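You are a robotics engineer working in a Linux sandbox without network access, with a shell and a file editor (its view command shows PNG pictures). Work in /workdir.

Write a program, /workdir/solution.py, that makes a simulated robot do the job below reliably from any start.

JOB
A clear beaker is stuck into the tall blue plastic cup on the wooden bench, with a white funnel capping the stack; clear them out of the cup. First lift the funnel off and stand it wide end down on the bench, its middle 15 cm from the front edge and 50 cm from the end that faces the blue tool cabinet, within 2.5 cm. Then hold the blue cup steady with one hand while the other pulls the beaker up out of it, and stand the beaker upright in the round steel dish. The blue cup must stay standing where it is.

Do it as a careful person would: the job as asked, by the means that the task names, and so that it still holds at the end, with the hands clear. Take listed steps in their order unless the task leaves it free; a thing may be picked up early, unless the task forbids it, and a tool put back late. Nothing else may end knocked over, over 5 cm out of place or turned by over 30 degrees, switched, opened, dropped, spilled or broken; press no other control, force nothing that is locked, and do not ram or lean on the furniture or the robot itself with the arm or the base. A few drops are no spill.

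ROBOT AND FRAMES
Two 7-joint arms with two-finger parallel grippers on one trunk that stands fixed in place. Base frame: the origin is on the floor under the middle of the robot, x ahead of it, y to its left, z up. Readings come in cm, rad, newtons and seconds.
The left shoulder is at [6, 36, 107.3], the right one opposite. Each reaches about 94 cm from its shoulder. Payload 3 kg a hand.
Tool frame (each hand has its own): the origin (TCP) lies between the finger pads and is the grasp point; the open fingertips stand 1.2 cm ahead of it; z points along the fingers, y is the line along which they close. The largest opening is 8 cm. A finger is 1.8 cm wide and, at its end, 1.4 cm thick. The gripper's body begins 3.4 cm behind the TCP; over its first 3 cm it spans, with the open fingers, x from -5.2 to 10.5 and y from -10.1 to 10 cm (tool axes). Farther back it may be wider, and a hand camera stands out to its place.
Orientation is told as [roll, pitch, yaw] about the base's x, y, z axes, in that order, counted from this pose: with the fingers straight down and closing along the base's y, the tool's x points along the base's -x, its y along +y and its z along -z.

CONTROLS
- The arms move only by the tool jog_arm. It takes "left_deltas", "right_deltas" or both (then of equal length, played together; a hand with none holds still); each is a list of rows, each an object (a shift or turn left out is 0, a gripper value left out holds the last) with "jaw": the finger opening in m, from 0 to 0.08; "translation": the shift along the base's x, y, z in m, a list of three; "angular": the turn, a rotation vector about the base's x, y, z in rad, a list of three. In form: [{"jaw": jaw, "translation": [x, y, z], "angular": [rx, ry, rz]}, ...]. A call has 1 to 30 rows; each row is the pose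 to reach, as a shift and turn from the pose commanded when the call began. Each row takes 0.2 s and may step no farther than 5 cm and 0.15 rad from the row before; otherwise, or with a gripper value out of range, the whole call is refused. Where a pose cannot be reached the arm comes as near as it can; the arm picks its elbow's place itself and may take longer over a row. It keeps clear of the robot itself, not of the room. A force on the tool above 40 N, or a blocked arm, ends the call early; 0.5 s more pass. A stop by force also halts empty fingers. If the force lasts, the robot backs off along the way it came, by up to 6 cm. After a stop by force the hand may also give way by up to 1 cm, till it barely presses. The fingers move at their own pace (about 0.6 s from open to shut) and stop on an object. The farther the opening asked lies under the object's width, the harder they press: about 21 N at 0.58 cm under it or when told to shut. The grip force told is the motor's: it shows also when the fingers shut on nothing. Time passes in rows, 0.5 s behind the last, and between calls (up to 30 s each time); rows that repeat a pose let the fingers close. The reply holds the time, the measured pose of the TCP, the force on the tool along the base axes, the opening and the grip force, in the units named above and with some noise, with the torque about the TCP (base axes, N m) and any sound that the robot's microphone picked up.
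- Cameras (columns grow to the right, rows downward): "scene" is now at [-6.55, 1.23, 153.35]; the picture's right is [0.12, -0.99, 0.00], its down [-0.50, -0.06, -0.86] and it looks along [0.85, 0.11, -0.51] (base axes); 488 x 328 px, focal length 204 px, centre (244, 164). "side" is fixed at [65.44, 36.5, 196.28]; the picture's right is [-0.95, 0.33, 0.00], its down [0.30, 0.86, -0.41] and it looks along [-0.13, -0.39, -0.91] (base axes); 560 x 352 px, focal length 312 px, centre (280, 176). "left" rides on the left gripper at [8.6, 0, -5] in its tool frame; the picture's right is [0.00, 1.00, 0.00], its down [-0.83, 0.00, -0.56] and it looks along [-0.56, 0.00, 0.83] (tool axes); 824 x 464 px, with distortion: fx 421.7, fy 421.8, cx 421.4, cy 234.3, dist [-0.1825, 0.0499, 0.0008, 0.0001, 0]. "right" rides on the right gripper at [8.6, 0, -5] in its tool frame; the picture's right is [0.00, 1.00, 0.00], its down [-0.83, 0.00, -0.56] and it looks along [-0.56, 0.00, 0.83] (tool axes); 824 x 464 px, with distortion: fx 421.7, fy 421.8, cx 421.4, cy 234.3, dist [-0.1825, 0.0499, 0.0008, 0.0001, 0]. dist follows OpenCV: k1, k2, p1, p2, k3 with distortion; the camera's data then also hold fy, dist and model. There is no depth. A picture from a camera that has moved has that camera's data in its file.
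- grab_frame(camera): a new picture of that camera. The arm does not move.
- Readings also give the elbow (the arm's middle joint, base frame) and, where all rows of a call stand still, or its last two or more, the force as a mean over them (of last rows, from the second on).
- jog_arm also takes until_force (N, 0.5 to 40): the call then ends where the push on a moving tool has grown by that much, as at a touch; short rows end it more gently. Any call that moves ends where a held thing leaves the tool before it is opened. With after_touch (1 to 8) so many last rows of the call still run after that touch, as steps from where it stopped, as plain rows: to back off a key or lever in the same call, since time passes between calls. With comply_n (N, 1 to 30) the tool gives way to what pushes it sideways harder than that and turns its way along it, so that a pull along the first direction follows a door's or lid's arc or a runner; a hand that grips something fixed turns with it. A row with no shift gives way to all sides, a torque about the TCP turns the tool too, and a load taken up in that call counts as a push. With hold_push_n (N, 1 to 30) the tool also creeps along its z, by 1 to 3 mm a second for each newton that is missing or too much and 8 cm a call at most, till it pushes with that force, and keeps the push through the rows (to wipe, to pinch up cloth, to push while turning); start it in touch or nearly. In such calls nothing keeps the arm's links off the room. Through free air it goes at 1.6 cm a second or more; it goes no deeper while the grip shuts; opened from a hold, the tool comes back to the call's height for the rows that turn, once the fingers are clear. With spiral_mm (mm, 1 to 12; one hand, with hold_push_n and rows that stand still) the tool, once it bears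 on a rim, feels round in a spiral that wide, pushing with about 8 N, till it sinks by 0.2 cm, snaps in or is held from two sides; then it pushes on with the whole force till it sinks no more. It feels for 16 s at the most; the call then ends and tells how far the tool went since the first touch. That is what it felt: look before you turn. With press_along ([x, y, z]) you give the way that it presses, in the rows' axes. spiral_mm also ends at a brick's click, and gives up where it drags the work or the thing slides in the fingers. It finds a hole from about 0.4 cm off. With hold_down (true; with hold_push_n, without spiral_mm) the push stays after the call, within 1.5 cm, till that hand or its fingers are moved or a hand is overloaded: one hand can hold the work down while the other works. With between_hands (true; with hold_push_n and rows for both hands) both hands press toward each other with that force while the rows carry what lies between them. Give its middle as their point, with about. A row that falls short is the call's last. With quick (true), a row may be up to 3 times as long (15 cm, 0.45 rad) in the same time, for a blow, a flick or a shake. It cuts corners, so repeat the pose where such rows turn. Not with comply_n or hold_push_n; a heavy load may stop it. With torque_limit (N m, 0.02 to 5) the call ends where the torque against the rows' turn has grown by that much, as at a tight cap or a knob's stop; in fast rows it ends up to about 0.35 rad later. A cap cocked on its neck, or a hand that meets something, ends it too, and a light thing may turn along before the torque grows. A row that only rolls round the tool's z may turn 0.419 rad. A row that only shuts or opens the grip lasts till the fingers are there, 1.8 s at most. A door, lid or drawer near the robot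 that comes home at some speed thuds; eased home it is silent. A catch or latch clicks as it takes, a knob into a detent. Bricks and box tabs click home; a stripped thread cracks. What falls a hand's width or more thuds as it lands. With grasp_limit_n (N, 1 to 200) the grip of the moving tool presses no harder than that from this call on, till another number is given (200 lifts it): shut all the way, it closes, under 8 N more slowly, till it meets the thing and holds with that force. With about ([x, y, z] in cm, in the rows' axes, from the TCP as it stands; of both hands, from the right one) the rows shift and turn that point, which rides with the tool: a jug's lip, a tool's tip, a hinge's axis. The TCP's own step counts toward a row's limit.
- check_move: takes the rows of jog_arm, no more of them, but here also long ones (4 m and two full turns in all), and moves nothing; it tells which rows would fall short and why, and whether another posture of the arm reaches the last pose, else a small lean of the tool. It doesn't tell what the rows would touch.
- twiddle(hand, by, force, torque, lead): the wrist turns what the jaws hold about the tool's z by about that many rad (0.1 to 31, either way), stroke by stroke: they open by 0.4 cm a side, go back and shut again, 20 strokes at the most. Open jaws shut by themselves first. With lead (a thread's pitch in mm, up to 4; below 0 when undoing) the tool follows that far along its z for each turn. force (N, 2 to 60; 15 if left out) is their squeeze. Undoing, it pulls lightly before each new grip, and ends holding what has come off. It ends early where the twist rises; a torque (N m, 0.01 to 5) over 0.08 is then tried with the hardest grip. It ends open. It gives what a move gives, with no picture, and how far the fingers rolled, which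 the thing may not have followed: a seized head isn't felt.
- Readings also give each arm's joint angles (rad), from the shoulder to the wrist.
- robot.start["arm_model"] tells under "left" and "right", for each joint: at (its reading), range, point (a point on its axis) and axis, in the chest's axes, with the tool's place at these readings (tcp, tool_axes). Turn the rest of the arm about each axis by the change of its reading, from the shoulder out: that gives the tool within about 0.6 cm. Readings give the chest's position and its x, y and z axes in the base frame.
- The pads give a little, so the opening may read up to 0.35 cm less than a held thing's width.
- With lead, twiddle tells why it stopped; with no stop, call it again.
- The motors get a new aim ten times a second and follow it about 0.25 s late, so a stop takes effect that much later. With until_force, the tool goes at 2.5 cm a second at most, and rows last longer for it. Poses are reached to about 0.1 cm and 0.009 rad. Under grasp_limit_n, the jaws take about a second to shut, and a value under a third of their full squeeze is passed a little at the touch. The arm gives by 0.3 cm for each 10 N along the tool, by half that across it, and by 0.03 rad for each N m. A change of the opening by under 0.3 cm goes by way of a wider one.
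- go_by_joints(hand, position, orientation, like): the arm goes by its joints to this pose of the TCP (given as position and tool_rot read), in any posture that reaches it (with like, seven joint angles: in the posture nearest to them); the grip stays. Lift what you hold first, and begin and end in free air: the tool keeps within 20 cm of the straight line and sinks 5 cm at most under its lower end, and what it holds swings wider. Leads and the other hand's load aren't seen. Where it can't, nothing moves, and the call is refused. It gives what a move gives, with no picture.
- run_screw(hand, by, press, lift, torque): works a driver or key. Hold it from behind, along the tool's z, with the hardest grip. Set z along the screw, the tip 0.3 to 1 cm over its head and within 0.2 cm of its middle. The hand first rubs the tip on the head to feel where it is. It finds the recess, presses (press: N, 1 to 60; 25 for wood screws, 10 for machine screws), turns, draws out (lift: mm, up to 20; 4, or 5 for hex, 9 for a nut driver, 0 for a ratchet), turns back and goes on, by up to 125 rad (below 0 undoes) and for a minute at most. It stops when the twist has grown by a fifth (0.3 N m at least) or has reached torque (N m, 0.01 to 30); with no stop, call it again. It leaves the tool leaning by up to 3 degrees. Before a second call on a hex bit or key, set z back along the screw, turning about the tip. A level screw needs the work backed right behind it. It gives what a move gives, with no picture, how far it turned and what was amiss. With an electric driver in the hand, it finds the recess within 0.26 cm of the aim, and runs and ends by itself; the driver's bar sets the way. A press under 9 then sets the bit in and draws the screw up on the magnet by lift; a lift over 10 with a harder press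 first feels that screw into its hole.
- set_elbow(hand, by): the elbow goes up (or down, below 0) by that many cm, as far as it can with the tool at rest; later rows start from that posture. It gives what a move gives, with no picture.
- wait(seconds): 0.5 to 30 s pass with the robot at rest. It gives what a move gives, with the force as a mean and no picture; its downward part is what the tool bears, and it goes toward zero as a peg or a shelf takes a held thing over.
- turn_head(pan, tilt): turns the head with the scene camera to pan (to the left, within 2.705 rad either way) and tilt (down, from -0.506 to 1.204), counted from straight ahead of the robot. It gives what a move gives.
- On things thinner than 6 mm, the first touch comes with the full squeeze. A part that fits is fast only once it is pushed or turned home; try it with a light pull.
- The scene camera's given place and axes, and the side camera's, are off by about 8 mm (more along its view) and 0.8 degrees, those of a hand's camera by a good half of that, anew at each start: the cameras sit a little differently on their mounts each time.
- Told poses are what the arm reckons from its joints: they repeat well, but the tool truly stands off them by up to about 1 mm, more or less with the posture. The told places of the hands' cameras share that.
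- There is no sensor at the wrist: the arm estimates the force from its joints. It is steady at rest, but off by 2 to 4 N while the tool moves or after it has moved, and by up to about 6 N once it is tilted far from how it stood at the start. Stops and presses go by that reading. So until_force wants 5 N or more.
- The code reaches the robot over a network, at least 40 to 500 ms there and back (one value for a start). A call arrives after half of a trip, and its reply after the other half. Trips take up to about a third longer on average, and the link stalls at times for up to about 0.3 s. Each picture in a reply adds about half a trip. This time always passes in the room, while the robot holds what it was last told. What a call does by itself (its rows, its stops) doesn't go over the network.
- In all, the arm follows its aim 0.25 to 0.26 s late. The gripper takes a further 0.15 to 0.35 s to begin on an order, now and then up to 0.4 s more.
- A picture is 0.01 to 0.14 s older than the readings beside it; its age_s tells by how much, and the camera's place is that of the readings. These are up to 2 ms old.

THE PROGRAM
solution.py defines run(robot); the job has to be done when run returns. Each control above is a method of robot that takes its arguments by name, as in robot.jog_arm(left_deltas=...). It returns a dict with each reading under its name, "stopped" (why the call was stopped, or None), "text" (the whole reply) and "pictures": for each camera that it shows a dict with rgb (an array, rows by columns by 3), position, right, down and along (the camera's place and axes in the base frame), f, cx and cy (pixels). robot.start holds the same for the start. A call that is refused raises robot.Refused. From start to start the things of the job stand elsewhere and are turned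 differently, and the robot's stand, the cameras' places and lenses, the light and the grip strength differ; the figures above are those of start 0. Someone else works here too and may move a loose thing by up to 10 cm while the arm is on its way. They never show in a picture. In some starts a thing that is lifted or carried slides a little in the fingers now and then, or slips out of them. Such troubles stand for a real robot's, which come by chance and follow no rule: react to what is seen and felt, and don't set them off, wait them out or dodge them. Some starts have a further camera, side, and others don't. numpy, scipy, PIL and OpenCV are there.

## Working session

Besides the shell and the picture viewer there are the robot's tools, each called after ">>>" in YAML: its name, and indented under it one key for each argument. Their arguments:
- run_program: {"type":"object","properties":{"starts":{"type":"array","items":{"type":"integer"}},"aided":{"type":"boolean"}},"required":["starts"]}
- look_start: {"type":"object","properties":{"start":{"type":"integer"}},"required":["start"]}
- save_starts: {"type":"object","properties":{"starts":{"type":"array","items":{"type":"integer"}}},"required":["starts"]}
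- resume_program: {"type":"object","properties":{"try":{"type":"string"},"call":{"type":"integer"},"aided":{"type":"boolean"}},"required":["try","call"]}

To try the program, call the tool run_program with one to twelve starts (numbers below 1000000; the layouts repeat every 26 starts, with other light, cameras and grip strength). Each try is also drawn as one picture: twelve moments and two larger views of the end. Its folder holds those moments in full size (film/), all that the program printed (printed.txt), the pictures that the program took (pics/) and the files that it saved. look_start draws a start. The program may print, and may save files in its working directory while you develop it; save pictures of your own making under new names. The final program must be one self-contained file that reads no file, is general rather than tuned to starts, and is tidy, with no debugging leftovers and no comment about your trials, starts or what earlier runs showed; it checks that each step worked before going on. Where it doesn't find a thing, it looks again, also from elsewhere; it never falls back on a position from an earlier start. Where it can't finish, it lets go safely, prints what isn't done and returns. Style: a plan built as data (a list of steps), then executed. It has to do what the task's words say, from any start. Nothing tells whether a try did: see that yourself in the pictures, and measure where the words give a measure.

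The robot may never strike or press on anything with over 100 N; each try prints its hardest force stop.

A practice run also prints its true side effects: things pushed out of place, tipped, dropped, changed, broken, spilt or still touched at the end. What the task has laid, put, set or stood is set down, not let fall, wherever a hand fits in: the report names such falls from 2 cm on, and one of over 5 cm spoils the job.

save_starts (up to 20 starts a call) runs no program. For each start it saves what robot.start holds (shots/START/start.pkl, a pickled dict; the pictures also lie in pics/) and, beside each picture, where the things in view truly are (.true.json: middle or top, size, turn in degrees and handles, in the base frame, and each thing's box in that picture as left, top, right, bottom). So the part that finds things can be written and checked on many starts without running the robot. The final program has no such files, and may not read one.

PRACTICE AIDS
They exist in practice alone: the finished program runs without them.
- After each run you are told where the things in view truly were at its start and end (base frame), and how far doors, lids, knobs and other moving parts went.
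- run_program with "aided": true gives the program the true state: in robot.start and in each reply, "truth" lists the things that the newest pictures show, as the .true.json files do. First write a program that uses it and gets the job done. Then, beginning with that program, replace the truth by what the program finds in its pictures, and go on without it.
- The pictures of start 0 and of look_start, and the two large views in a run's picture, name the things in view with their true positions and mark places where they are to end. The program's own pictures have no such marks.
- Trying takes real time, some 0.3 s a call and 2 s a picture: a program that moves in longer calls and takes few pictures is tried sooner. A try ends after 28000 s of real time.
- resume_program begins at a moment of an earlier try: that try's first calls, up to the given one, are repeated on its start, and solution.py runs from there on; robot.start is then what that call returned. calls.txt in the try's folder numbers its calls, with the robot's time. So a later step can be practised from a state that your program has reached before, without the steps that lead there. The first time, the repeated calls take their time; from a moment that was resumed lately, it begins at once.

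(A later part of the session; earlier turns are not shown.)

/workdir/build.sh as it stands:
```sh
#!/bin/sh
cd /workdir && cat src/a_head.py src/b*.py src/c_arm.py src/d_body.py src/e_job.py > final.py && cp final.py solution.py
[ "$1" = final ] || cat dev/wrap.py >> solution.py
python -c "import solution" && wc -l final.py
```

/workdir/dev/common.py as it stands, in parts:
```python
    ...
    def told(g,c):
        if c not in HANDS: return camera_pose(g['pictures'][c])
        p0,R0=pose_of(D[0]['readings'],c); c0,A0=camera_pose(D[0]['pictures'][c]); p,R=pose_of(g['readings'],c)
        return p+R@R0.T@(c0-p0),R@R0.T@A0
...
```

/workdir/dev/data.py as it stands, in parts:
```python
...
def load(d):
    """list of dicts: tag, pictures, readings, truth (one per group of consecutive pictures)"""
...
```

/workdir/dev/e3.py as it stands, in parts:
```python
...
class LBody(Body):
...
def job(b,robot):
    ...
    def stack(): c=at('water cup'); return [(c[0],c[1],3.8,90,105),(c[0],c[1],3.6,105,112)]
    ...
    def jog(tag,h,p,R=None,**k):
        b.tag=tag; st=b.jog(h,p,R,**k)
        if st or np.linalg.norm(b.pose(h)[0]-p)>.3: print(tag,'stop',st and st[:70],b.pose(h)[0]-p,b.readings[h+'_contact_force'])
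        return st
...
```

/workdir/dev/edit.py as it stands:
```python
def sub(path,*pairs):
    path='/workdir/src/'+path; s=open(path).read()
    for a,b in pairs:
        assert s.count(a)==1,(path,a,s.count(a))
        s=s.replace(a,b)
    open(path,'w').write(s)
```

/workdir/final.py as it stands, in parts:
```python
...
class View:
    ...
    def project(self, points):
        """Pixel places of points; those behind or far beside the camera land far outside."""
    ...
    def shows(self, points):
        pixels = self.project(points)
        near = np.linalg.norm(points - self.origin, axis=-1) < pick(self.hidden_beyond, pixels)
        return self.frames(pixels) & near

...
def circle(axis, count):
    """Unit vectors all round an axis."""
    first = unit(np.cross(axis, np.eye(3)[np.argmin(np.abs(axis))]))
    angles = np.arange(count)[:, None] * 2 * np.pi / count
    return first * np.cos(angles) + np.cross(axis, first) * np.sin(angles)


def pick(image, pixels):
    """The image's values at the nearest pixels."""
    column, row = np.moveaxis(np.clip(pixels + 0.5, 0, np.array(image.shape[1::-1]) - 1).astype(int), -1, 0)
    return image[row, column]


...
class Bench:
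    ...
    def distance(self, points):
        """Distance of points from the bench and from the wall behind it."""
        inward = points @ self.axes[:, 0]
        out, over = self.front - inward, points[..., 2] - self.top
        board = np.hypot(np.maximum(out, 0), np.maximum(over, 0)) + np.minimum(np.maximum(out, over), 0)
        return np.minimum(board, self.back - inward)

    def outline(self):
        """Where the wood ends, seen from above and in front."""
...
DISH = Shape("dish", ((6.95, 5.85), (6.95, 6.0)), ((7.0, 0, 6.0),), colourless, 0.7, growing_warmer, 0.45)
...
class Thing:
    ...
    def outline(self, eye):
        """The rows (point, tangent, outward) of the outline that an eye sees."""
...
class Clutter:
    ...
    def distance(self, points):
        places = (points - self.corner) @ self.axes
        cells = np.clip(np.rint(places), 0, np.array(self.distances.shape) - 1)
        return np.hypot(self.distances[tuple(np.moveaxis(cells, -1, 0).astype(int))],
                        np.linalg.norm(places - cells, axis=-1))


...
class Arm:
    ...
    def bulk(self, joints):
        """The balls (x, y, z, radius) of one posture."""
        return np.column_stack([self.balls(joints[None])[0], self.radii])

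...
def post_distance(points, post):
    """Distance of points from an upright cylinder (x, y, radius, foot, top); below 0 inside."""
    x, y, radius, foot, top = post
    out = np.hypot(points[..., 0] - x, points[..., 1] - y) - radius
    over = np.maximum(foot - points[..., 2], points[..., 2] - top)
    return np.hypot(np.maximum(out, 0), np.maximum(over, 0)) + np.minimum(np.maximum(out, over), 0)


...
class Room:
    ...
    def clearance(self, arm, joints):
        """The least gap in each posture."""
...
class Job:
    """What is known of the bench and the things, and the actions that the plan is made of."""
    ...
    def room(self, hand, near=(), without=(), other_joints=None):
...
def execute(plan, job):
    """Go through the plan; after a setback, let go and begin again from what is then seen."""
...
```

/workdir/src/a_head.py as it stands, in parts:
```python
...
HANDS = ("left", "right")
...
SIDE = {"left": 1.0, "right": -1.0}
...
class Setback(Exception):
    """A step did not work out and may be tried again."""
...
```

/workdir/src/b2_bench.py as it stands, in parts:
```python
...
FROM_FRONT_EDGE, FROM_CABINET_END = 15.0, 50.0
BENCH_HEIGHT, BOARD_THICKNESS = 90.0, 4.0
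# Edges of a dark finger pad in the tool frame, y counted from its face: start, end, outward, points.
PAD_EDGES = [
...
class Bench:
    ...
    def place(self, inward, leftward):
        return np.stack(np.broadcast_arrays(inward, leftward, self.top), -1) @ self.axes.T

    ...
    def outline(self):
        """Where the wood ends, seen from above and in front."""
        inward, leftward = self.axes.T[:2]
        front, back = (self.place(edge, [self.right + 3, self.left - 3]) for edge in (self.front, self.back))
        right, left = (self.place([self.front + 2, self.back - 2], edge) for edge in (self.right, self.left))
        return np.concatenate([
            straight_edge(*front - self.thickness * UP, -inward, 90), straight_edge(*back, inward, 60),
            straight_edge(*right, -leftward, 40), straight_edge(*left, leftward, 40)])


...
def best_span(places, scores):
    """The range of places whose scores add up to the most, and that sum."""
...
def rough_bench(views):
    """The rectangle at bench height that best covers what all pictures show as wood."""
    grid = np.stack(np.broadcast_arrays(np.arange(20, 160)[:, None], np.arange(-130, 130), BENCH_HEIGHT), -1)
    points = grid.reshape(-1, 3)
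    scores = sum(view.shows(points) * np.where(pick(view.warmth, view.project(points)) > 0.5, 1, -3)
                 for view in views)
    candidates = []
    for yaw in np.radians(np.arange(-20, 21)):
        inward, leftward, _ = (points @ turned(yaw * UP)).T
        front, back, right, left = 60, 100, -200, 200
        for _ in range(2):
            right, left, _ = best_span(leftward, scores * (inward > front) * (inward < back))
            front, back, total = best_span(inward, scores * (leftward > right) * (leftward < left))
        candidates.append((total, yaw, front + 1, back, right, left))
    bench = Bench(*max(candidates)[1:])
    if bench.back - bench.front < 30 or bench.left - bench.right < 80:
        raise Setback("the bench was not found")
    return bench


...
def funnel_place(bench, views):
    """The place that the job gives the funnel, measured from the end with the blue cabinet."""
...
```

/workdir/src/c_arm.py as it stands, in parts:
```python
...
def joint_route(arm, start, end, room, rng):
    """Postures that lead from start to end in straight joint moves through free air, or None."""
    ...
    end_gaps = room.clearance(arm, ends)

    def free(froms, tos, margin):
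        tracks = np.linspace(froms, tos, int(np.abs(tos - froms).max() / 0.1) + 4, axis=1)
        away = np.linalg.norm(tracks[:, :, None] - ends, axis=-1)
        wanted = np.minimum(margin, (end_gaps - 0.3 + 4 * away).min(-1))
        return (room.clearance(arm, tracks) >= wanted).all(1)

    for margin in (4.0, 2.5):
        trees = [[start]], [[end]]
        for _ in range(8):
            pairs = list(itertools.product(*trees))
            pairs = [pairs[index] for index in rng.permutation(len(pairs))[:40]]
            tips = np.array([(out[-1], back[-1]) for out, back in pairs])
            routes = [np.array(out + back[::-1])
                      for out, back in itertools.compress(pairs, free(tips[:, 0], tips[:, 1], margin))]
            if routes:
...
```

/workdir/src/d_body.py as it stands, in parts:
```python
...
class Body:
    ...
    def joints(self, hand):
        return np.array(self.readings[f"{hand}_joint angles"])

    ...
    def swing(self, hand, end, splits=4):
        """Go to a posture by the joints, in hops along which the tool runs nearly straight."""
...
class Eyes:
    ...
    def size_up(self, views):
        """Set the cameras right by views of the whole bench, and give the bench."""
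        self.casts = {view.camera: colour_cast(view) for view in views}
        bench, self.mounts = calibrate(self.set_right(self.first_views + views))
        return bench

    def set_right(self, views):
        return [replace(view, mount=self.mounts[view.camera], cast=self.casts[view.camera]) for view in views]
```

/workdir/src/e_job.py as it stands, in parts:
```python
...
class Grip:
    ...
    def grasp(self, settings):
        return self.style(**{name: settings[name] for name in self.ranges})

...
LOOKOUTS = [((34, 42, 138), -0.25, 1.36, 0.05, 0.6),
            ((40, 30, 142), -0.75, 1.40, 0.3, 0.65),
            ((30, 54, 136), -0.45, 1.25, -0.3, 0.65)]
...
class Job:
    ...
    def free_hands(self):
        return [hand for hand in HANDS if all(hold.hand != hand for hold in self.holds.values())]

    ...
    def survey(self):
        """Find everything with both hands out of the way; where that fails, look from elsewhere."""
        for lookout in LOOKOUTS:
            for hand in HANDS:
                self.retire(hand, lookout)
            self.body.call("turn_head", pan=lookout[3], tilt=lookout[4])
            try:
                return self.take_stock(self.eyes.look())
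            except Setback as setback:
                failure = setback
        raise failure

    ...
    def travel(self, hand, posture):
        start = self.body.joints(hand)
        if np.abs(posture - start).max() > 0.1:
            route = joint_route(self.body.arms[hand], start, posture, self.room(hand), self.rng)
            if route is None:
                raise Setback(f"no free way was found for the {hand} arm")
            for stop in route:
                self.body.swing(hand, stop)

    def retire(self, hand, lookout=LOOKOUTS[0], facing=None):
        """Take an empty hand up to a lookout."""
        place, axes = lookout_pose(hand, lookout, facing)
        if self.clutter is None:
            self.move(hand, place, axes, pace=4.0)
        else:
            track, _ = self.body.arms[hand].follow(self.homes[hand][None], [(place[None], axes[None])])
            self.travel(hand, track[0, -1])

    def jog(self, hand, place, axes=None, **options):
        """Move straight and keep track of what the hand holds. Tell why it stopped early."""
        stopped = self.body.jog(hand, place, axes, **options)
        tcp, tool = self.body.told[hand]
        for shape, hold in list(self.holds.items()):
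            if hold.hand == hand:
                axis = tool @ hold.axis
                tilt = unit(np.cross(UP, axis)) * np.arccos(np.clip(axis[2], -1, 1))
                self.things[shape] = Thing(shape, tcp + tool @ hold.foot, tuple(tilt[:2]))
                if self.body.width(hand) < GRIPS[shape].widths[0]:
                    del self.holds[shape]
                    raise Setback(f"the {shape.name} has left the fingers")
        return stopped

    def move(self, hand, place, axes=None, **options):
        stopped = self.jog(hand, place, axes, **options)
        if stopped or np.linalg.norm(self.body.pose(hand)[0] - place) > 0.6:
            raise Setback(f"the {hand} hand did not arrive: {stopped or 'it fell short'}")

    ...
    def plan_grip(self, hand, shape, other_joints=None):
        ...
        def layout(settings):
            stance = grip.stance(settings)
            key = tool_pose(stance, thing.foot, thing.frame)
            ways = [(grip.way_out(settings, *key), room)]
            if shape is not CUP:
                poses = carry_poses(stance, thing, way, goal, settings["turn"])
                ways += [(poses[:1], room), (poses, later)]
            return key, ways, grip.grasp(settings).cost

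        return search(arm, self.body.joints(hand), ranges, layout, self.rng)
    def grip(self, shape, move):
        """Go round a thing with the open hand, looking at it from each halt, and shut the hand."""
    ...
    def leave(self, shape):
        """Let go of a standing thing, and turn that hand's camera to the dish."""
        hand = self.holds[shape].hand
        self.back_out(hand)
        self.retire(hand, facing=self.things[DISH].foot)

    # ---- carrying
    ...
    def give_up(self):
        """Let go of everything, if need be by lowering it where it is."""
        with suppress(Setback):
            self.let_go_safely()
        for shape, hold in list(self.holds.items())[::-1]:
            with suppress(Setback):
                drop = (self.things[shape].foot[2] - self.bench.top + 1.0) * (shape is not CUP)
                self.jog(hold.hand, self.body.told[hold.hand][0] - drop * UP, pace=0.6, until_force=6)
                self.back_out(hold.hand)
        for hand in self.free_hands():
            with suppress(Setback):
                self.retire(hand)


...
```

```bash
cd /workdir && grep -v "^    cpu" runs/010_start105/out.txt | cut -c1-200 | head -24; grep -A1 -E "stand the funnel|find the" runs/010_start105/out.txt | grep cpu | cut -c1-200; echo; sed -n '/hold the cup/,$p' runs/010_start108/out.txt | cut -c1-200 | head -24; python - <<'E'
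import pickle
L=pickle.load(open('/workdir/runs/010_start105/log.pkl','rb'))
for i,(t,c,a,r) in enumerate(L[13:26],13):
    if 'left_position' in r:
        h='left'
        print(i,t,c,r['time_s'],r['left_position'],r['left_gripper_width'],r['right_position'],r['right_gripper_width'],[l for l in r['text'].split('\n')[20:]])
E
```

```text
#0 find the things t=0.0
    [ -0.    48.98 113.52 -74.57  74.64  90.14   3.59] [ 63.95 -24.63  90.14]
#7 grip the funnel t=8.1
    move funnel right cost 0.49 {'dip': 54.3, 'heading': -7.8, 'camera': 0.7, 'turn': -56.3}
#16 lift the funnel off t=30.0
#17 stand the funnel on its place t=32.9
    stop#21 stopped in row 21 (right hand): the held thing left the tool; the commanded pose is now the measured one
    SETBACK the funnel has left the fingers
#21 let go safely t=42.4
#23 find the things t=46.8
    [ -0.    48.98 113.52 -74.57  74.64  90.14   3.59] [ 63.95 -24.63  90.14]
#30 grip the funnel t=53.6
    move funnel right cost 0.32 {'dip': 58.1, 'heading': -78.6, 'camera': 0.4, 'turn': 0.7}
#36 lift the funnel off t=70.1
#37 stand the funnel on its place t=71.8
    stop#39 stopped in row 8 (right hand): the force on the tool changed by as much as was asked; the commanded pose now l
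#41 confirm the funnel's place t=80.0
#47 hold the cup steady t=84.8
    move cup right cost 1.46 {'dip': 0.1, 'height': 7.5, 'spare': 0.0, 'stand_off': 15.5, 'heading': -14.9, 'camera': 0.5}
#59 grip the beaker t=113.4
    move beaker left cost 0.46 {'dip': 76.6, 'heading': -34.5, 'camera': -0.2, 'turn': 5.9}
#62 pull the beaker out t=123.3
#63 let go of the cup t=126.2
#68 stand the beaker in the dish t=137.2
    cpu 2.9 cup[55.24 10.63 89.97]/0/0.80 dish[66.03 26.32 90.16]/0/0.77 funnel[ 55.1   10.59 109.05]/2/0.92 beaker[ 55.24  10.63 102.47]/0/0.00 
    cpu 2.2 cup[55.26 10.64 89.96]/0/0.98 dish[66.06 26.31 90.12]/0/0.87 funnel[ 61.41 -23.17  90.12]/0/0.85 beaker[ 55.26  10.64 102.56]/0/0.00 

#30 hold the cup steady t=51.9
    move cup right cost 1.87 {'dip': 1.6, 'height': 7.0, 'spare': 0.0, 'stand_off': 16.0, 'heading': -61.2, 'camera': 0.4}
    cpu 4.7 cup[ 66.45 -14.17  90.01]/0/0.96 dish[73.94 38.91 90.15]/0/1.00 funnel[ 63.98 -29.53  90.1 ]/0/0.91 beaker[ 66.45 -14.17 102.56]/0/0.00 cup:right:7.12
#42 grip the beaker t=79.9
    move beaker left cost 0.60 {'dip': 71.2, 'heading': -42.8, 'camera': -0.2, 'turn': 58.5}
    cpu 1.8 cup[ 66.45 -14.17  90.01]/0/0.96 dish[73.94 38.91 90.15]/0/1.00 funnel[ 63.98 -29.53  90.1 ]/0/0.91 beaker[ 66.45 -14.17 102.56]/0/0.00 cup:right:7.12 beaker:left:7.23
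#46 pull the beaker out t=94.0
    cpu 0.0 cup[ 66.45 -14.17  90.01]/0/0.96 dish[73.94 38.91 90.15]/0/1.00 funnel[ 63.98 -29.53  90.1 ]/0/0.91 beaker[ 66.45 -14.17 107.56]/0/0.00 cup:right:7.12 beaker:left:7.23
#47 let go of the cup t=96.7
    SETBACK no free way was found for the right arm
    cpu 2.5 cup[ 66.45 -14.17  90.01]/0/0.96 dish[73.94 38.91 90.15]/0/1.00 funnel[ 63.98 -29.53  90.1 ]/0/0.91 beaker[ 66.45 -14.17 107.56]/0/0.00 beaker:left:7.23
#50 let go safely t=103.2
    stop#56 stopped in row 9 (left hand): the force on the tool changed by as much as was asked; the commanded pose now li
    cpu 0.3 cup[ 66.45 -14.17  90.01]/0/0.96 dish[73.94 38.91 90.15]/0/1.00 funnel[ 63.98 -29.53  90.1 ]/0/0.91 beaker[79.04 -1.7  90.08]/0/0.00 
#58 find the things t=119.2
    cpu 3.6 cup[ 66.6  -13.76  90.02]/0/0.99 dish[74.05 38.86 90.07]/0/0.99 funnel[ 63.98 -29.58  90.07]/0/0.88 beaker[79.08 -1.84 90.07]/0/0.70 
    [ -0.    49.02 113.65 -79.56  69.67  90.19   3.5 ] [ 63.97 -29.66  90.19]
#68 confirm the funnel's place t=131.8
    cpu 3.2 cup[ 66.6  -13.76  90.02]/0/0.99 dish[74.04 38.86 90.07]/0/0.99 funnel[ 63.97 -29.58  90.09]/0/0.87 beaker[79.07 -1.84 90.07]/0/0.70 
#73 grip the beaker t=138.0
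    move beaker left cost 0.46 {'dip': 64.4, 'heading': -22.5, 'camera': -0.1, 'turn': 29.0}
    cpu 3.8 cup[ 66.6  -13.76  90.02]/0/0.99 dish[74.04 38.86 90.07]/0/0.99 funnel[ 63.97 -29.58  90.09]/0/0.87 beaker[79.07 -1.84 90.07]/0/0.70 beaker:left:7.01
#77 pull the beaker out t=155.9
    cpu 0.0 cup[ 66.6  -13.76  90.02]/0/0.99 dish[74.04 38.86 90.07]/0/0.99 funnel[ 63.97 -29.58  90.09]/0/0.87 beaker[79.07 -1.84 92.69]/0/0.00 beaker:left:7.01
14 grip the funnel jog_arm 23.5 [34.01, 42.0, 138.03] 8.01 [49.77, 11.62, 127.56] 8.01 ['head pan, tilt: [0.049, 0.602]']
15 grip the funnel jog_arm 28.6 [34.01, 42.01, 138.03] 8.01 [55.36, 10.67, 119.36] 8.01 ['head pan, tilt: [0.049, 0.602]']
16 grip the funnel jog_arm 30.0 [34.01, 42.01, 138.03] 8.01 [55.34, 10.68, 119.36] 1.65 ['chest position: [-0.02, 0.01, 107.3]', 'chest axes: [[1.0, 0.0, 0.0], [0.0, 1.0, 0.0], [0.0, 0.0, 1.0]]', 'head pan, tilt: [0.049, 0.602]']
17 lift the funnel off jog_arm 32.9 [34.01, 42.01, 138.03] 8.01 [55.34, 10.71, 124.84] 1.65 ['head pan, tilt: [0.049, 0.602]']
18 stand the funnel on its place jog_arm 33.9 [34.01, 42.04, 138.02] 8.01 [55.37, 9.3, 124.92] 1.65 ['head pan, tilt: [0.049, 0.602]']
19 stand the funnel on its place jog_arm 36.1 [34.02, 42.0, 138.03] 8.01 [57.86, -0.39, 124.89] 1.65 ['head pan, tilt: [0.049, 0.602]']
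20 stand the funnel on its place jog_arm 37.0 [34.01, 42.04, 138.02] 8.01 [58.16, -1.56, 124.49] 1.65 ['head pan, tilt: [0.049, 0.602]']
21 stand the funnel on its place jog_arm 42.4 [34.01, 42.01, 138.03] 8.01 [63.95, -24.64, 102.9] 0.0 ['head pan, tilt: [0.049, 0.602]', 'stopped in row 21 (right hand): the held thing left the tool; the commanded pose is now the measured one']
22 let go safely jog_arm 43.9 [34.01, 42.01, 138.03] 8.01 [63.95, -24.64, 102.9] 7.96 ['chest position: [-0.02, 0.01, 107.3]', 'chest axes: [[1.0, 0.0, 0.0], [0.0, 1.0, 0.0], [0.0, 0.0, 1.0]]', 'head pan, tilt: [0.049, 0.602]']
23 let go safely jog_arm 46.8 [34.03, 42.01, 138.03] 8.01 [58.2, -23.86, 110.99] 7.96 ['head pan, tilt: [0.049, 0.602]']
24 find the things go_by_joints 49.0 [34.02, 42.0, 138.03] 8.01 [51.8, -36.91, 126.61] 7.96 []
25 find the things go_by_joints 51.2 [34.02, 41.99, 138.03] 8.01 [33.99, -42.02, 138.01] 7.96 []
```

```bash
cd /workdir && cp final.py dev/v010.py && cat > dev/replay.py <<'E'
import pickle,sys,importlib.util,numpy as np
np.set_printoptions(precision=2,suppress=True,linewidth=190)
class End(Exception): pass
def module(path='/workdir/final.py'):
    spec=importlib.util.spec_from_file_location('prog',path); m=importlib.util.module_from_spec(spec); sys.modules['prog']=m; spec.loader.exec_module(m); return m
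class Fake:
    class Refused(Exception): pass
    def __init__(s,d,upto=10**9): s.L=pickle.load(open(d+'/log.pkl','rb')); s.start=s.L[0][3]; s.i=0; s.upto=upto
    def __getattr__(s,name):
        def call(**a):
            s.i+=1
            if s.i>s.upto or s.i>=len(s.L): raise End()
            t,c,_,rep=s.L[s.i]
            if c!=name: print('diverged at',s.i,c,name); raise End()
            if 'refused' in rep: raise s.Refused(rep['refused'])
            return rep
        return call
def replay(m,d,upto=10**9):
    r=Fake(d,upto); job=m.Job(r)
    try: m.execute(m.PLAN,job)
    except End: pass
    return job,r
E
cat > dev/t22.py <<'E'
from replay import *
m=module('/workdir/dev/v010.py'); calls=[]; jr=m.joint_route
def spy(*a): r=jr(*a); calls.append((a,r)); return r
m.joint_route=spy
job,r=replay(m,'/workdir/runs/010_start108',50)
(arm,s,e,room,rng),res=calls[-1]; print(res,s,e,room.clearance(arm,np.array([s,e])))
print(room.clearance(arm,np.linspace(s,e,20)))
pickle.dump((s,e),open('/tmp/se.pkl','wb'))
for k in range(6):
    rt=jr(arm,s,e,room,np.random.default_rng(k)); print(rt and len(rt))
b=arm.bulk(s); o=room.other_arm; d=np.linalg.norm(b[:,None,:3]-o[:,:3],axis=2)-b[:,None,3]-o[:,3]; print('other',d.min(),np.unravel_index(d.argmin(),d.shape),'mast',[(m.post_distance(b[:,:3],p)-b[:,3]).min() for p in m.MAST],'things',(room.distance(b[:,:3])-b[:,3]).min(),'bench',(room.bench.distance(b[:,:3])-b[:,3]).min())
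for i,(t,c,a,rep) in list(enumerate(r.L))[39:51]:
    if 'left_position' in rep: print(i,t,c,*[(rep[h+'_position'],rep[h+'_contact_force'],rep[h+'_gripper_width']) for h in m.HANDS])
E
cd dev && python t22.py
```

```text
Could not let go of the cup: no free way was found for the right arm.
None [ 1.57  0.93 -0.88  1.53 -0.77  1.54 -1.06] [ 0.45 -0.82 -0.38  1.92 -0.11  1.87 -0.98] [ 2.29 27.18]
[  2.29   3.02  -0.23  -3.97  -2.46  -3.71  -6.67 -10.33  -8.96  -9.01  -5.54  -1.05   3.76   8.34  10.98  13.99  17.24  20.6   23.97  27.18]
4
4
5
None
4
None
other 2.987292237001536 (np.int64(6), np.int64(2)) mast [np.float64(6.757626794346371), np.float64(18.902662924053725)] things 11.97713658108431 bench 7.872921312423003
40 hold the cup steady jog_arm ([33.99, 41.97, 137.97], [0.1, 0.1, 1.0], 8.0) ([62.74, -7.5, 97.3], [0.9, -0.8, 1.5], 8.0)
41 hold the cup steady jog_arm ([33.99, 41.98, 137.97], [-1.4, 0.4, 0.8], 8.0) ([66.19, -13.62, 97.04], [0.0, -1.1, 3.5], 8.0)
42 hold the cup steady jog_arm ([33.99, 41.97, 137.97], [-1.8, 0.2, 1.0], 8.0) ([66.18, -13.61, 97.04], [0.4, -1.2, 3.4], 7.12)
43 grip the beaker go_by_joints ([56.26, 19.5, 135.94], [-1.0, 0.1, 0.9], 8.0) ([66.18, -13.64, 97.04], [0.3, -1.5, 3.1], 7.12)
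44 grip the beaker go_by_joints ([64.15, -12.03, 118.6], [-0.6, 0.5, -0.4], 8.0) ([66.18, -13.64, 97.04], [0.1, -3.5, 3.8], 7.12)
45 grip the beaker jog_arm ([66.23, -14.0, 110.03], [-2.0, -0.4, 0.1], 8.0) ([66.18, -13.64, 97.04], [-0.6, -3.4, 3.9], 7.12)
46 grip the beaker jog_arm ([66.25, -13.99, 110.04], [-2.0, 0.3, -0.1], 7.23) ([66.18, -13.65, 97.04], [-1.0, -3.8, 3.7], 7.12)
47 pull the beaker out jog_arm ([66.29, -14.0, 115.03], [-1.7, 1.3, -2.2], 7.23) ([66.19, -13.64, 97.06], [-0.7, -3.5, 4.3], 7.12)
48 let go of the cup jog_arm ([66.29, -14.0, 115.01], [-1.8, 1.6, -1.8], 7.23) ([66.19, -13.64, 97.04], [-0.3, -3.3, 4.0], 8.0)
49 let go of the cup jog_arm ([66.28, -13.99, 115.01], [-1.5, 1.4, -1.1], 7.23) ([62.73, -7.46, 97.21], [0.0, -1.4, 1.9], 8.0)
50 let go of the cup jog_arm ([66.28, -14.0, 115.01], [-0.9, 1.7, 0.2], 7.23) ([58.46, 0.34, 103.49], [-0.4, -1.5, 1.9], 8.0)
```

View /workdir/runs/010_start108/film.png

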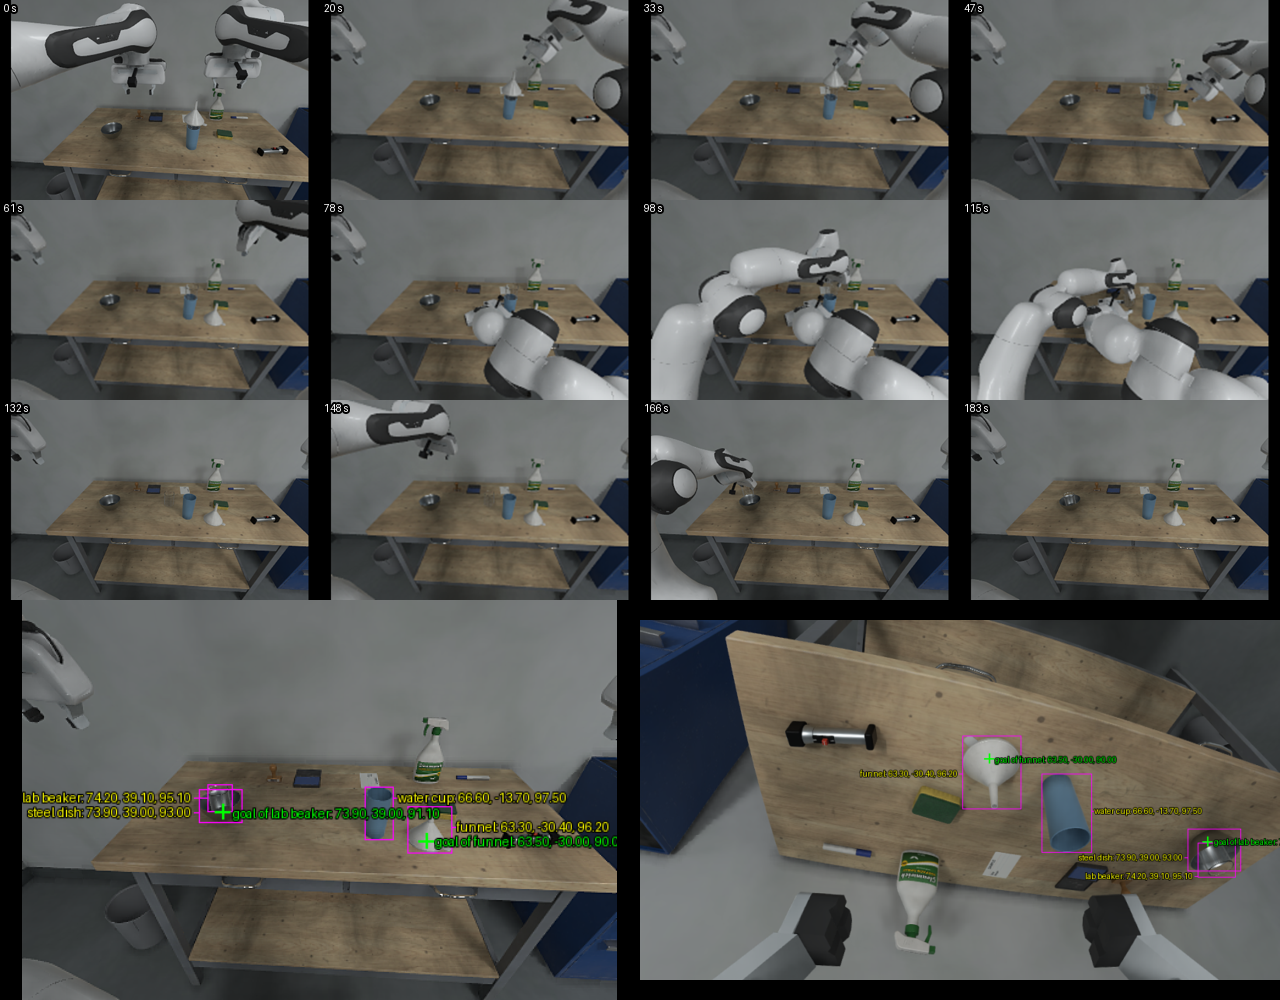

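```bash
cd /workdir && python - <<'E'
import sys; sys.path.insert(0,'/workdir/dev')
from edit import sub
sub('c_arm.py',("for margin in (4.0, 2.5):","for margin in (4.0, 2.5, 2.5, 2.0, 1.5):"))
sub('e_job.py',
('''            for hand in HANDS:
                self.retire(hand, lookout)
            self.body.call("turn_head"''','''            self.retire_both(lookout)
            self.body.call("turn_head"'''),
('''    def jog(self, hand, place, axes=None, **options):''','''    def retire_both(self, lookout=LOOKOUTS[0]):
        """Where one arm is in the other's way, that one goes first."""
        with suppress(Setback):
            self.retire("left", lookout)
        self.retire("right", lookout)
        self.retire("left", lookout)

    def jog(self, hand, place, axes=None, **options):'''),
('''        self.retire(hand, facing=self.things[DISH].foot)
''','''        with suppress(Setback):
            self.retire(hand, facing=self.things[DISH].foot)
'''),
('''        """Let go of a standing thing, and turn that hand's camera to the dish."""''','''        """Let go of a standing thing; if the way is free, that hand goes to watch the dish."""'''),
('''        for hand in self.free_hands():
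            with suppress(Setback):
                self.retire(hand)
''','''        with suppress(Setback):
            self.retire_both()
'''),
('''            return key, ways, grip.grasp(settings).cost
''','''            crossing = np.maximum(SIDE[hand] * (settings["heading"] - ahead) - 0.6, 0)
            return key, ways, grip.grasp(settings).cost + crossing ** 2
'''),
('''        start = self.body.joints(hand)
        if np.abs(posture - start).max() > 0.1:
            route = joint_route(self.body.arms[hand], start, posture, self.room(hand), self.rng)
            if route is None:
                raise Setback(f"no free way was found for the {hand} arm")
            for stop in route:
                self.body.swing(hand, stop)
''','''        route = joint_route(self.body.arms[hand], self.body.joints(hand), posture, self.room(hand), self.rng)
        if route is None:
            raise Setback(f"no free way was found for the {hand} arm")
        for stop in route:
            self.body.swing(hand, stop)
'''),
('''        if self.clutter is None:
            self.move(hand, place, axes, pace=4.0)
''','''        if self.clutter is None or np.linalg.norm(self.body.told[hand][0] - place) < 1.0:
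            self.move(hand, place, axes, pace=4.0)
'''))
sub('b2_bench.py',
("BENCH_HEIGHT, BOARD_THICKNESS = 90.0, 4.0\n","BENCH_HEIGHT, BOARD_THICKNESS, BEVEL = 90.0, 4.0, 0.4\n"),
('''(self.place(edge, [self.right + 3, self.left - 3]) for edge in (self.front, self.back))''','''(self.place(edge, [self.right + 3, self.left - 3])
                       for edge in (self.front, self.back - BEVEL))'''),
('''(self.place([self.front + 2, self.back - 2], edge) for edge in (self.right, self.left))''','''(self.place([self.front + 2, self.back - 2], edge)
                       for edge in (self.right + BEVEL, self.left - BEVEL))'''))
E
./build.sh; for d in runs/009* runs/010*; do echo $d $(grep -m1 -A2 "find the things" $d/out.txt | tail -1) $(grep -m1 -A1 "confirm the whole" $d/out.txt | grep -o "/0\.[0-9]*\|/1\.00" | tr -d '/' | tr '\n' ' '); done
```

```text
1454 final.py
runs/009_start100 [ 0. 54.09 118.66 -74.59 74.64 90.17 3.7 ] [ 69.11 -24.55 90.17] 0.93 0.95 0.80 0.53
runs/009_start101 [ -0. 49.1 113.83 -74.76 74.7 89.97 3.68] [ 64.1 -24.76 89.97] 0.99 0.98 0.83 0.67
runs/010_start102 [ -0. 49.09 114.05 -79.82 69.92 89.97 3.46] [ 64.05 -29.91 89.97] 0.96 0.95 0.89 0.60
runs/010_start103 [ -0. 49.08 113.78 -79.79 69.71 90.04 3.73] [ 64.05 -29.85 90.04] 0.97 0.94 0.81 0.61
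runs/010_start104 [ 0. 49.05 114.04 -74.89 75.05 89.91 3.39] [ 64.05 -24.88 89.91] 1.00 0.96 0.91 0.64
runs/010_start105 [ -0. 48.98 113.52 -74.57 74.64 90.14 3.59] [ 63.95 -24.63 90.14] 1.00 0.90 0.86 0.60
runs/010_start106 [ -0. 49.1 113.58 -79.62 69.55 90.14 3.86] [ 64.09 -29.65 90.14] 1.00 0.95 0.85 0.57
runs/010_start107 [ -0. 54.14 119.06 -79.93 69.83 89.93 3.55] [ 69.13 -29.94 89.93] 0.96 0.81 0.83 0.66
runs/010_start108 [ -0. 49.02 113.65 -79.56 69.67 90.19 3.5 ] [ 63.97 -29.66 90.19] 0.98 0.98 0.89 0.55
runs/010_start109 [ -0. 49.12 113.82 -74.83 74.7 89.99 3.71] [ 64.11 -24.86 89.99] 0.87 0.92 0.83 0.69
runs/010_start110 [ 0. 49.09 113.75 -74.78 74.7 89.99 3.66] [ 64.09 -24.77 89.99] 0.99 0.87 0.85 0.63
runs/010_start111 [ 0. 49.1 113.52 -74.89 74.64 89.93 3.87] [ 64.12 -24.85 89.93] 0.96 0.97 0.88 0.64
runs/010_start112 [ -0. 49.07 113.78 -79.69 69.76 90.02 3.54] [ 64.06 -29.7 90.02] 1.00 0.97 0.82 0.62
runs/010_start113 [ 0. 49.06 93.5 -74.91 74.71 89.97 3.7 ] [ 64.09 -24.84 89.97] 1.00 0.97 0.88 0.55
```

```bash
cd /workdir/dev && cat > t23.py <<'E'
from replay import *
import cv2
m=module(); ims=[]
for d in ('010_start113','010_start111'):
    got=[]; rb=m.rough_bench
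    m.rough_bench=lambda v:(got.append(v),rb(v))[1]
    job,r=replay(m,'/workdir/runs/'+d,7); m.rough_bench=rb
    views=got[0]; print(job.eyes.casts,rb(views))
    P=np.stack(np.broadcast_arrays(np.arange(140,30,-.7)[:,None],np.arange(100,-100,-.7),90.),-1); row=[]
    for v in views:
        w=m.pick(v.warmth,v.project(P)); im=cv2.applyColorMap(np.clip(w*128+64,0,255).astype('uint8'),cv2.COLORMAP_JET); im[~v.shows(P)]=0; row.append(im)
    ims.append(np.hstack(row))
cv2.imwrite('m1.png',np.vstack(ims))
E
python t23.py
```

```text
{'left': np.float64(0.04500000000000048), 'right': np.float64(-0.004999999999999565), 'scene': np.float64(-0.004999999999999565)} Bench(yaw=np.float64(0.017453292519943295), front=np.float64(47.72814106628097), back=np.float64(93.72814106628097), right=np.float64(-76.75513299385895), left=np.float64(71.24486700614105), top=90.0, thickness=4.0)
{'left': np.float64(0.005000000000000444), 'right': np.float64(-0.034999999999999594), 'scene': np.float64(0.0650000000000005)} Bench(yaw=np.float64(0.0), front=np.float64(49.0), back=np.float64(113.0), right=np.float64(-73.0), left=np.float64(75.0), top=90.0, thickness=4.0)
```

View /workdir/dev/m1.png

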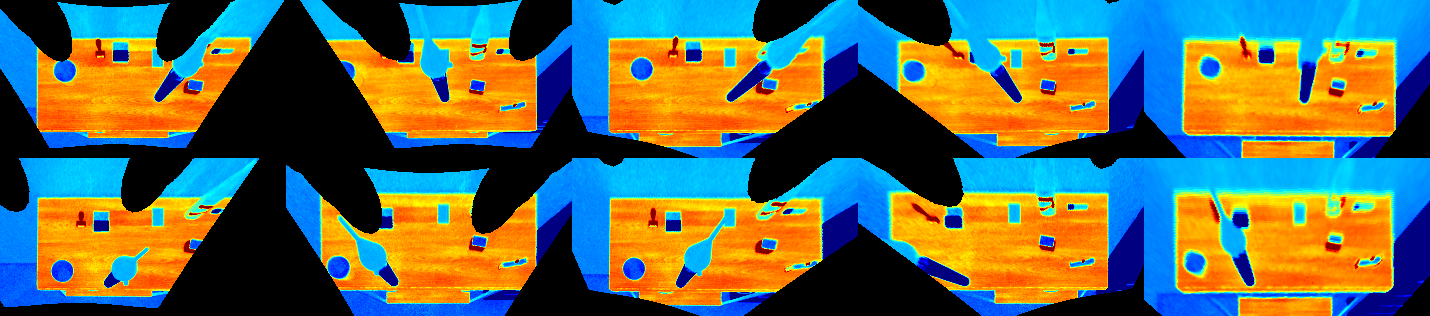

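```bash
cd /workdir && python - <<'E'
import sys; sys.path.insert(0,'/workdir/dev')
from edit import sub
sub('b2_bench.py',
('''    """The rectangle at bench height that best covers what all pictures show as wood."""''','''    """The rectangle at bench height that best covers what half of the pictures show as wood."""'''),
('''    scores = sum(view.shows(points) * np.where(pick(view.warmth, view.project(points)) > 0.5, 1, -3)
                 for view in views)
''','''    votes = sum(view.shows(points) * np.where(pick(view.warmth, view.project(points)) > 0.5, 1.1, -1)
                for view in views)
    wood, other = 1.0 * (votes > 0), 1.0 * (votes < 0)
    scores = wood - other
    wary = wood - 2.5 * other  # in front, the shelf under the board shows wood too
'''),
('''            front, back, total = best_span(inward, scores * (leftward > right) * (leftward < left))
''','''            between = (leftward > right) * (leftward < left)
            (front, _, total), (_, back, _) = best_span(inward, wary * between), best_span(inward, scores * between)
'''))
E
./build.sh; cat > dev/t24.py <<'E'
from replay import *
import glob
m=module()
for d in sorted(glob.glob('/workdir/runs/0[01][0-9]_start*')):
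    if d.split('/')[-1][:3] in('003','004','008'): continue
    r=Fake(d)
    if r.L[0][0]!='start': continue
    job=m.Job(r); views=[]
    for t,c,a,rep in r.L[1:]:
        job.body.readings.update({k:v for k,v in rep.items()})
        if c=='grab_frame': views.append(job.eyes.view(a['camera'],rep['pictures'][a['camera']]))
        if len(views)==3: break
    got=[]; rb=m.rough_bench; m.rough_bench=lambda v:(got.append(rb(v)),got[-1])[1]
    b=job.eyes.size_up(views); m.rough_bench=rb; views=job.eyes.set_right(views)
    print(d[-12:],np.array(m.astuple(got[0]))[:5],np.array(m.astuple(b)),m.funnel_place(b,views))
E
cd dev; python t24.py
```

```text
1458 final.py
/007_start11 [  0.  48. 114. -79.  71.] [  0.    49.23 114.32 -80.38  70.09  90.05   3.91] [ 64.25 -30.33  90.05]
/007_start12 [  0.  54. 119. -79.  72.] [ -0.    54.22 119.76 -80.33  70.35  89.92   3.41] [ 69.18 -30.4   89.92]
/007_start13 [  0.  53. 120. -74.  76.] [  0.    54.21 119.27 -75.19  75.15  90.03   3.84] [ 69.22 -25.14  90.03]
/007_start14 [  0.  49. 114. -74.  75.] [ -0.    49.14 114.11 -75.12  75.09  90.     3.86] [ 64.14 -25.13  90.  ]
/007_start15 [ -0.02  47.75 113.75 -73.63  76.37] [  0.    49.16 113.95 -74.94  74.99  90.18   4.02] [ 64.17 -24.91  90.18]
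/007_start16 [  0.  49. 115. -77.  74.] [  0.    49.04 114.62 -75.64  75.3   89.68   3.2 ] [ 64.06 -25.6   89.68]
/007_start17 [  0.  53. 117. -74.  74.] [  0.    54.12 119.23 -75.36  75.17  89.82   3.64] [ 69.13 -25.35  89.82]
/007_start18 [  0.  48. 113. -74.  74.] [  0.    49.1  114.11 -75.17  74.97  90.06   3.76] [ 64.1  -25.16  90.06]
/007_start19 [  0.  49. 114. -75.  75.] [ -0.    49.19 114.65 -75.24  75.32  89.93   3.57] [ 64.13 -25.39  89.93]
/007_start20 [  0.  46. 114. -79.  70.] [  0.    47.01 114.35 -80.54  70.27  89.73   3.49] [ 62.03 -30.5   89.73]
/007_start22 [  0.  54. 119. -74.  76.] [  0.    54.07 119.13 -75.17  75.07  90.02   3.54] [ 69.08 -25.14  90.02]
/007_start24 [  0.  48. 113. -79.  71.] [  0.    49.08 114.2  -80.23  70.16  89.93   3.63] [ 64.11 -30.16  89.93]
009_start100 [  0.  54. 120. -74.  76.] [  0.    54.1  119.08 -75.    75.05  90.16   3.7 ] [ 69.11 -24.96  90.16]
009_start101 [  0.  48. 113. -74.  74.] [  0.    49.1  114.23 -75.16  75.11  89.97   3.67] [ 64.1  -25.16  89.97]
010_start102 [  0.02  48.73 114.73 -80.76  69.24] [ -0.    49.08 114.42 -80.2   70.31  89.98   3.44] [ 64.04 -30.3   89.98]
010_start103 [  0.  49. 115. -80.  70.] [ -0.    49.08 114.19 -80.19  70.1   90.05   3.72] [ 64.06 -30.25  90.05]
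010_start104 [  0.  48. 115. -74.  77.] [  0.    49.05 114.45 -75.28  75.45  89.91   3.39] [ 64.05 -25.27  89.91]
010_start105 [  0.  49. 114. -74.  75.] [ -0.    48.98 113.93 -74.97  75.04  90.14   3.6 ] [ 63.95 -25.03  90.14]
010_start106 [  0.  48. 113. -79.  71.] [ -0.    49.11 113.97 -80.01  69.95  90.14   3.87] [ 64.09 -30.04  90.14]
010_start107 [  0.  53. 118. -79.  70.] [ -0.    54.14 119.45 -80.34  70.23  89.92   3.56] [ 69.13 -30.35  89.92]
010_start108 [  0.  49. 114. -79.  71.] [ -0.    49.01 114.06 -79.97  70.07  90.18   3.49] [ 63.96 -30.07  90.18]
010_start109 [ -0.02  47.75 111.75 -72.63  75.37] [ -0.    49.12 114.23 -75.23  75.09  89.99   3.72] [ 64.11 -25.25  89.99]
010_start110 [  0.  48. 114. -74.  75.] [  0.    49.09 114.16 -75.18  75.1   89.99   3.67] [ 64.1  -25.18  89.99]
010_start111 [  0.02  47.73 114.73 -75.76  73.24] [  0.    49.1  113.93 -75.29  75.05  89.93   3.86] [ 64.12 -25.24  89.93]
010_start112 [  0.  49. 115. -79.  70.] [ -0.    49.07 114.19 -80.09  70.16  90.02   3.53] [ 64.06 -30.1   90.02]
010_start113 [  0.  48. 114. -75.  75.] [  0.    49.09 114.22 -75.27  75.1   89.98   3.7 ] [ 64.1  -25.26  89.98]
```

```bash
cd /workdir/dev && cat > t25.py <<'E'
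from replay import *
import cv2
m=module(); d='/workdir/runs/'+sys.argv[1]
r=Fake(d); job=m.Job(r); views=[]
for t,c,a,rep in r.L[1:]:
    job.body.readings.update({k:v for k,v in rep.items()})
    if c=='grab_frame': views.append(job.eyes.view(a['camera'],rep['pictures'][a['camera']]))
    if len(views)==3: break
b=job.eyes.size_up(views); views=job.eyes.set_right(job.eyes.first_views+views); print(b,job.eyes.mounts)
ims=[]
for v in views:
    im=v.picture['rgb'][...,::-1].copy()
    for u in v.project(b.outline()[:,0]): cv2.circle(im,tuple(np.rint(u).astype(int).tolist()),1,(0,0,255),-1)
    ims.append(cv2.resize(im,(824,464))[:300])
P=np.stack(np.broadcast_arrays(np.arange(70,25,-.3)[:,None],np.arange(100,-100,-200/824),90.),-1)[:,:824]
votes=sum(v.shows(P)*np.where(m.pick(v.warmth,v.project(P))>.5,1.1,-1) for v in views)
ims.append(cv2.resize(cv2.applyColorMap(np.clip(votes*25+128,0,255).astype('uint8'),cv2.COLORMAP_JET),(824,300)))
cv2.imwrite('m1.png',np.vstack([np.hstack(ims[i:i+2]) for i in(0,2,4)]))
E
python t25.py 007_start20
```

```text
Bench(yaw=np.float64(0.000722017500231562), front=np.float64(47.00689488993862), back=np.float64(114.34533857417914), right=np.float64(-80.53988232260141), left=np.float64(70.26579750743092), top=np.float64(89.72657745950677), thickness=np.float64(3.49321871258829)) {'left': array([-0.44, -0.36, -0.82,  0.  ,  0.01,  0.01]), 'right': array([-0.24,  0.05, -1.11,  0.  ,  0.  , -0.01]), 'scene': array([ 0.13,  2.03, -0.25,  0.02,  0.01,  0.  ])}
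```

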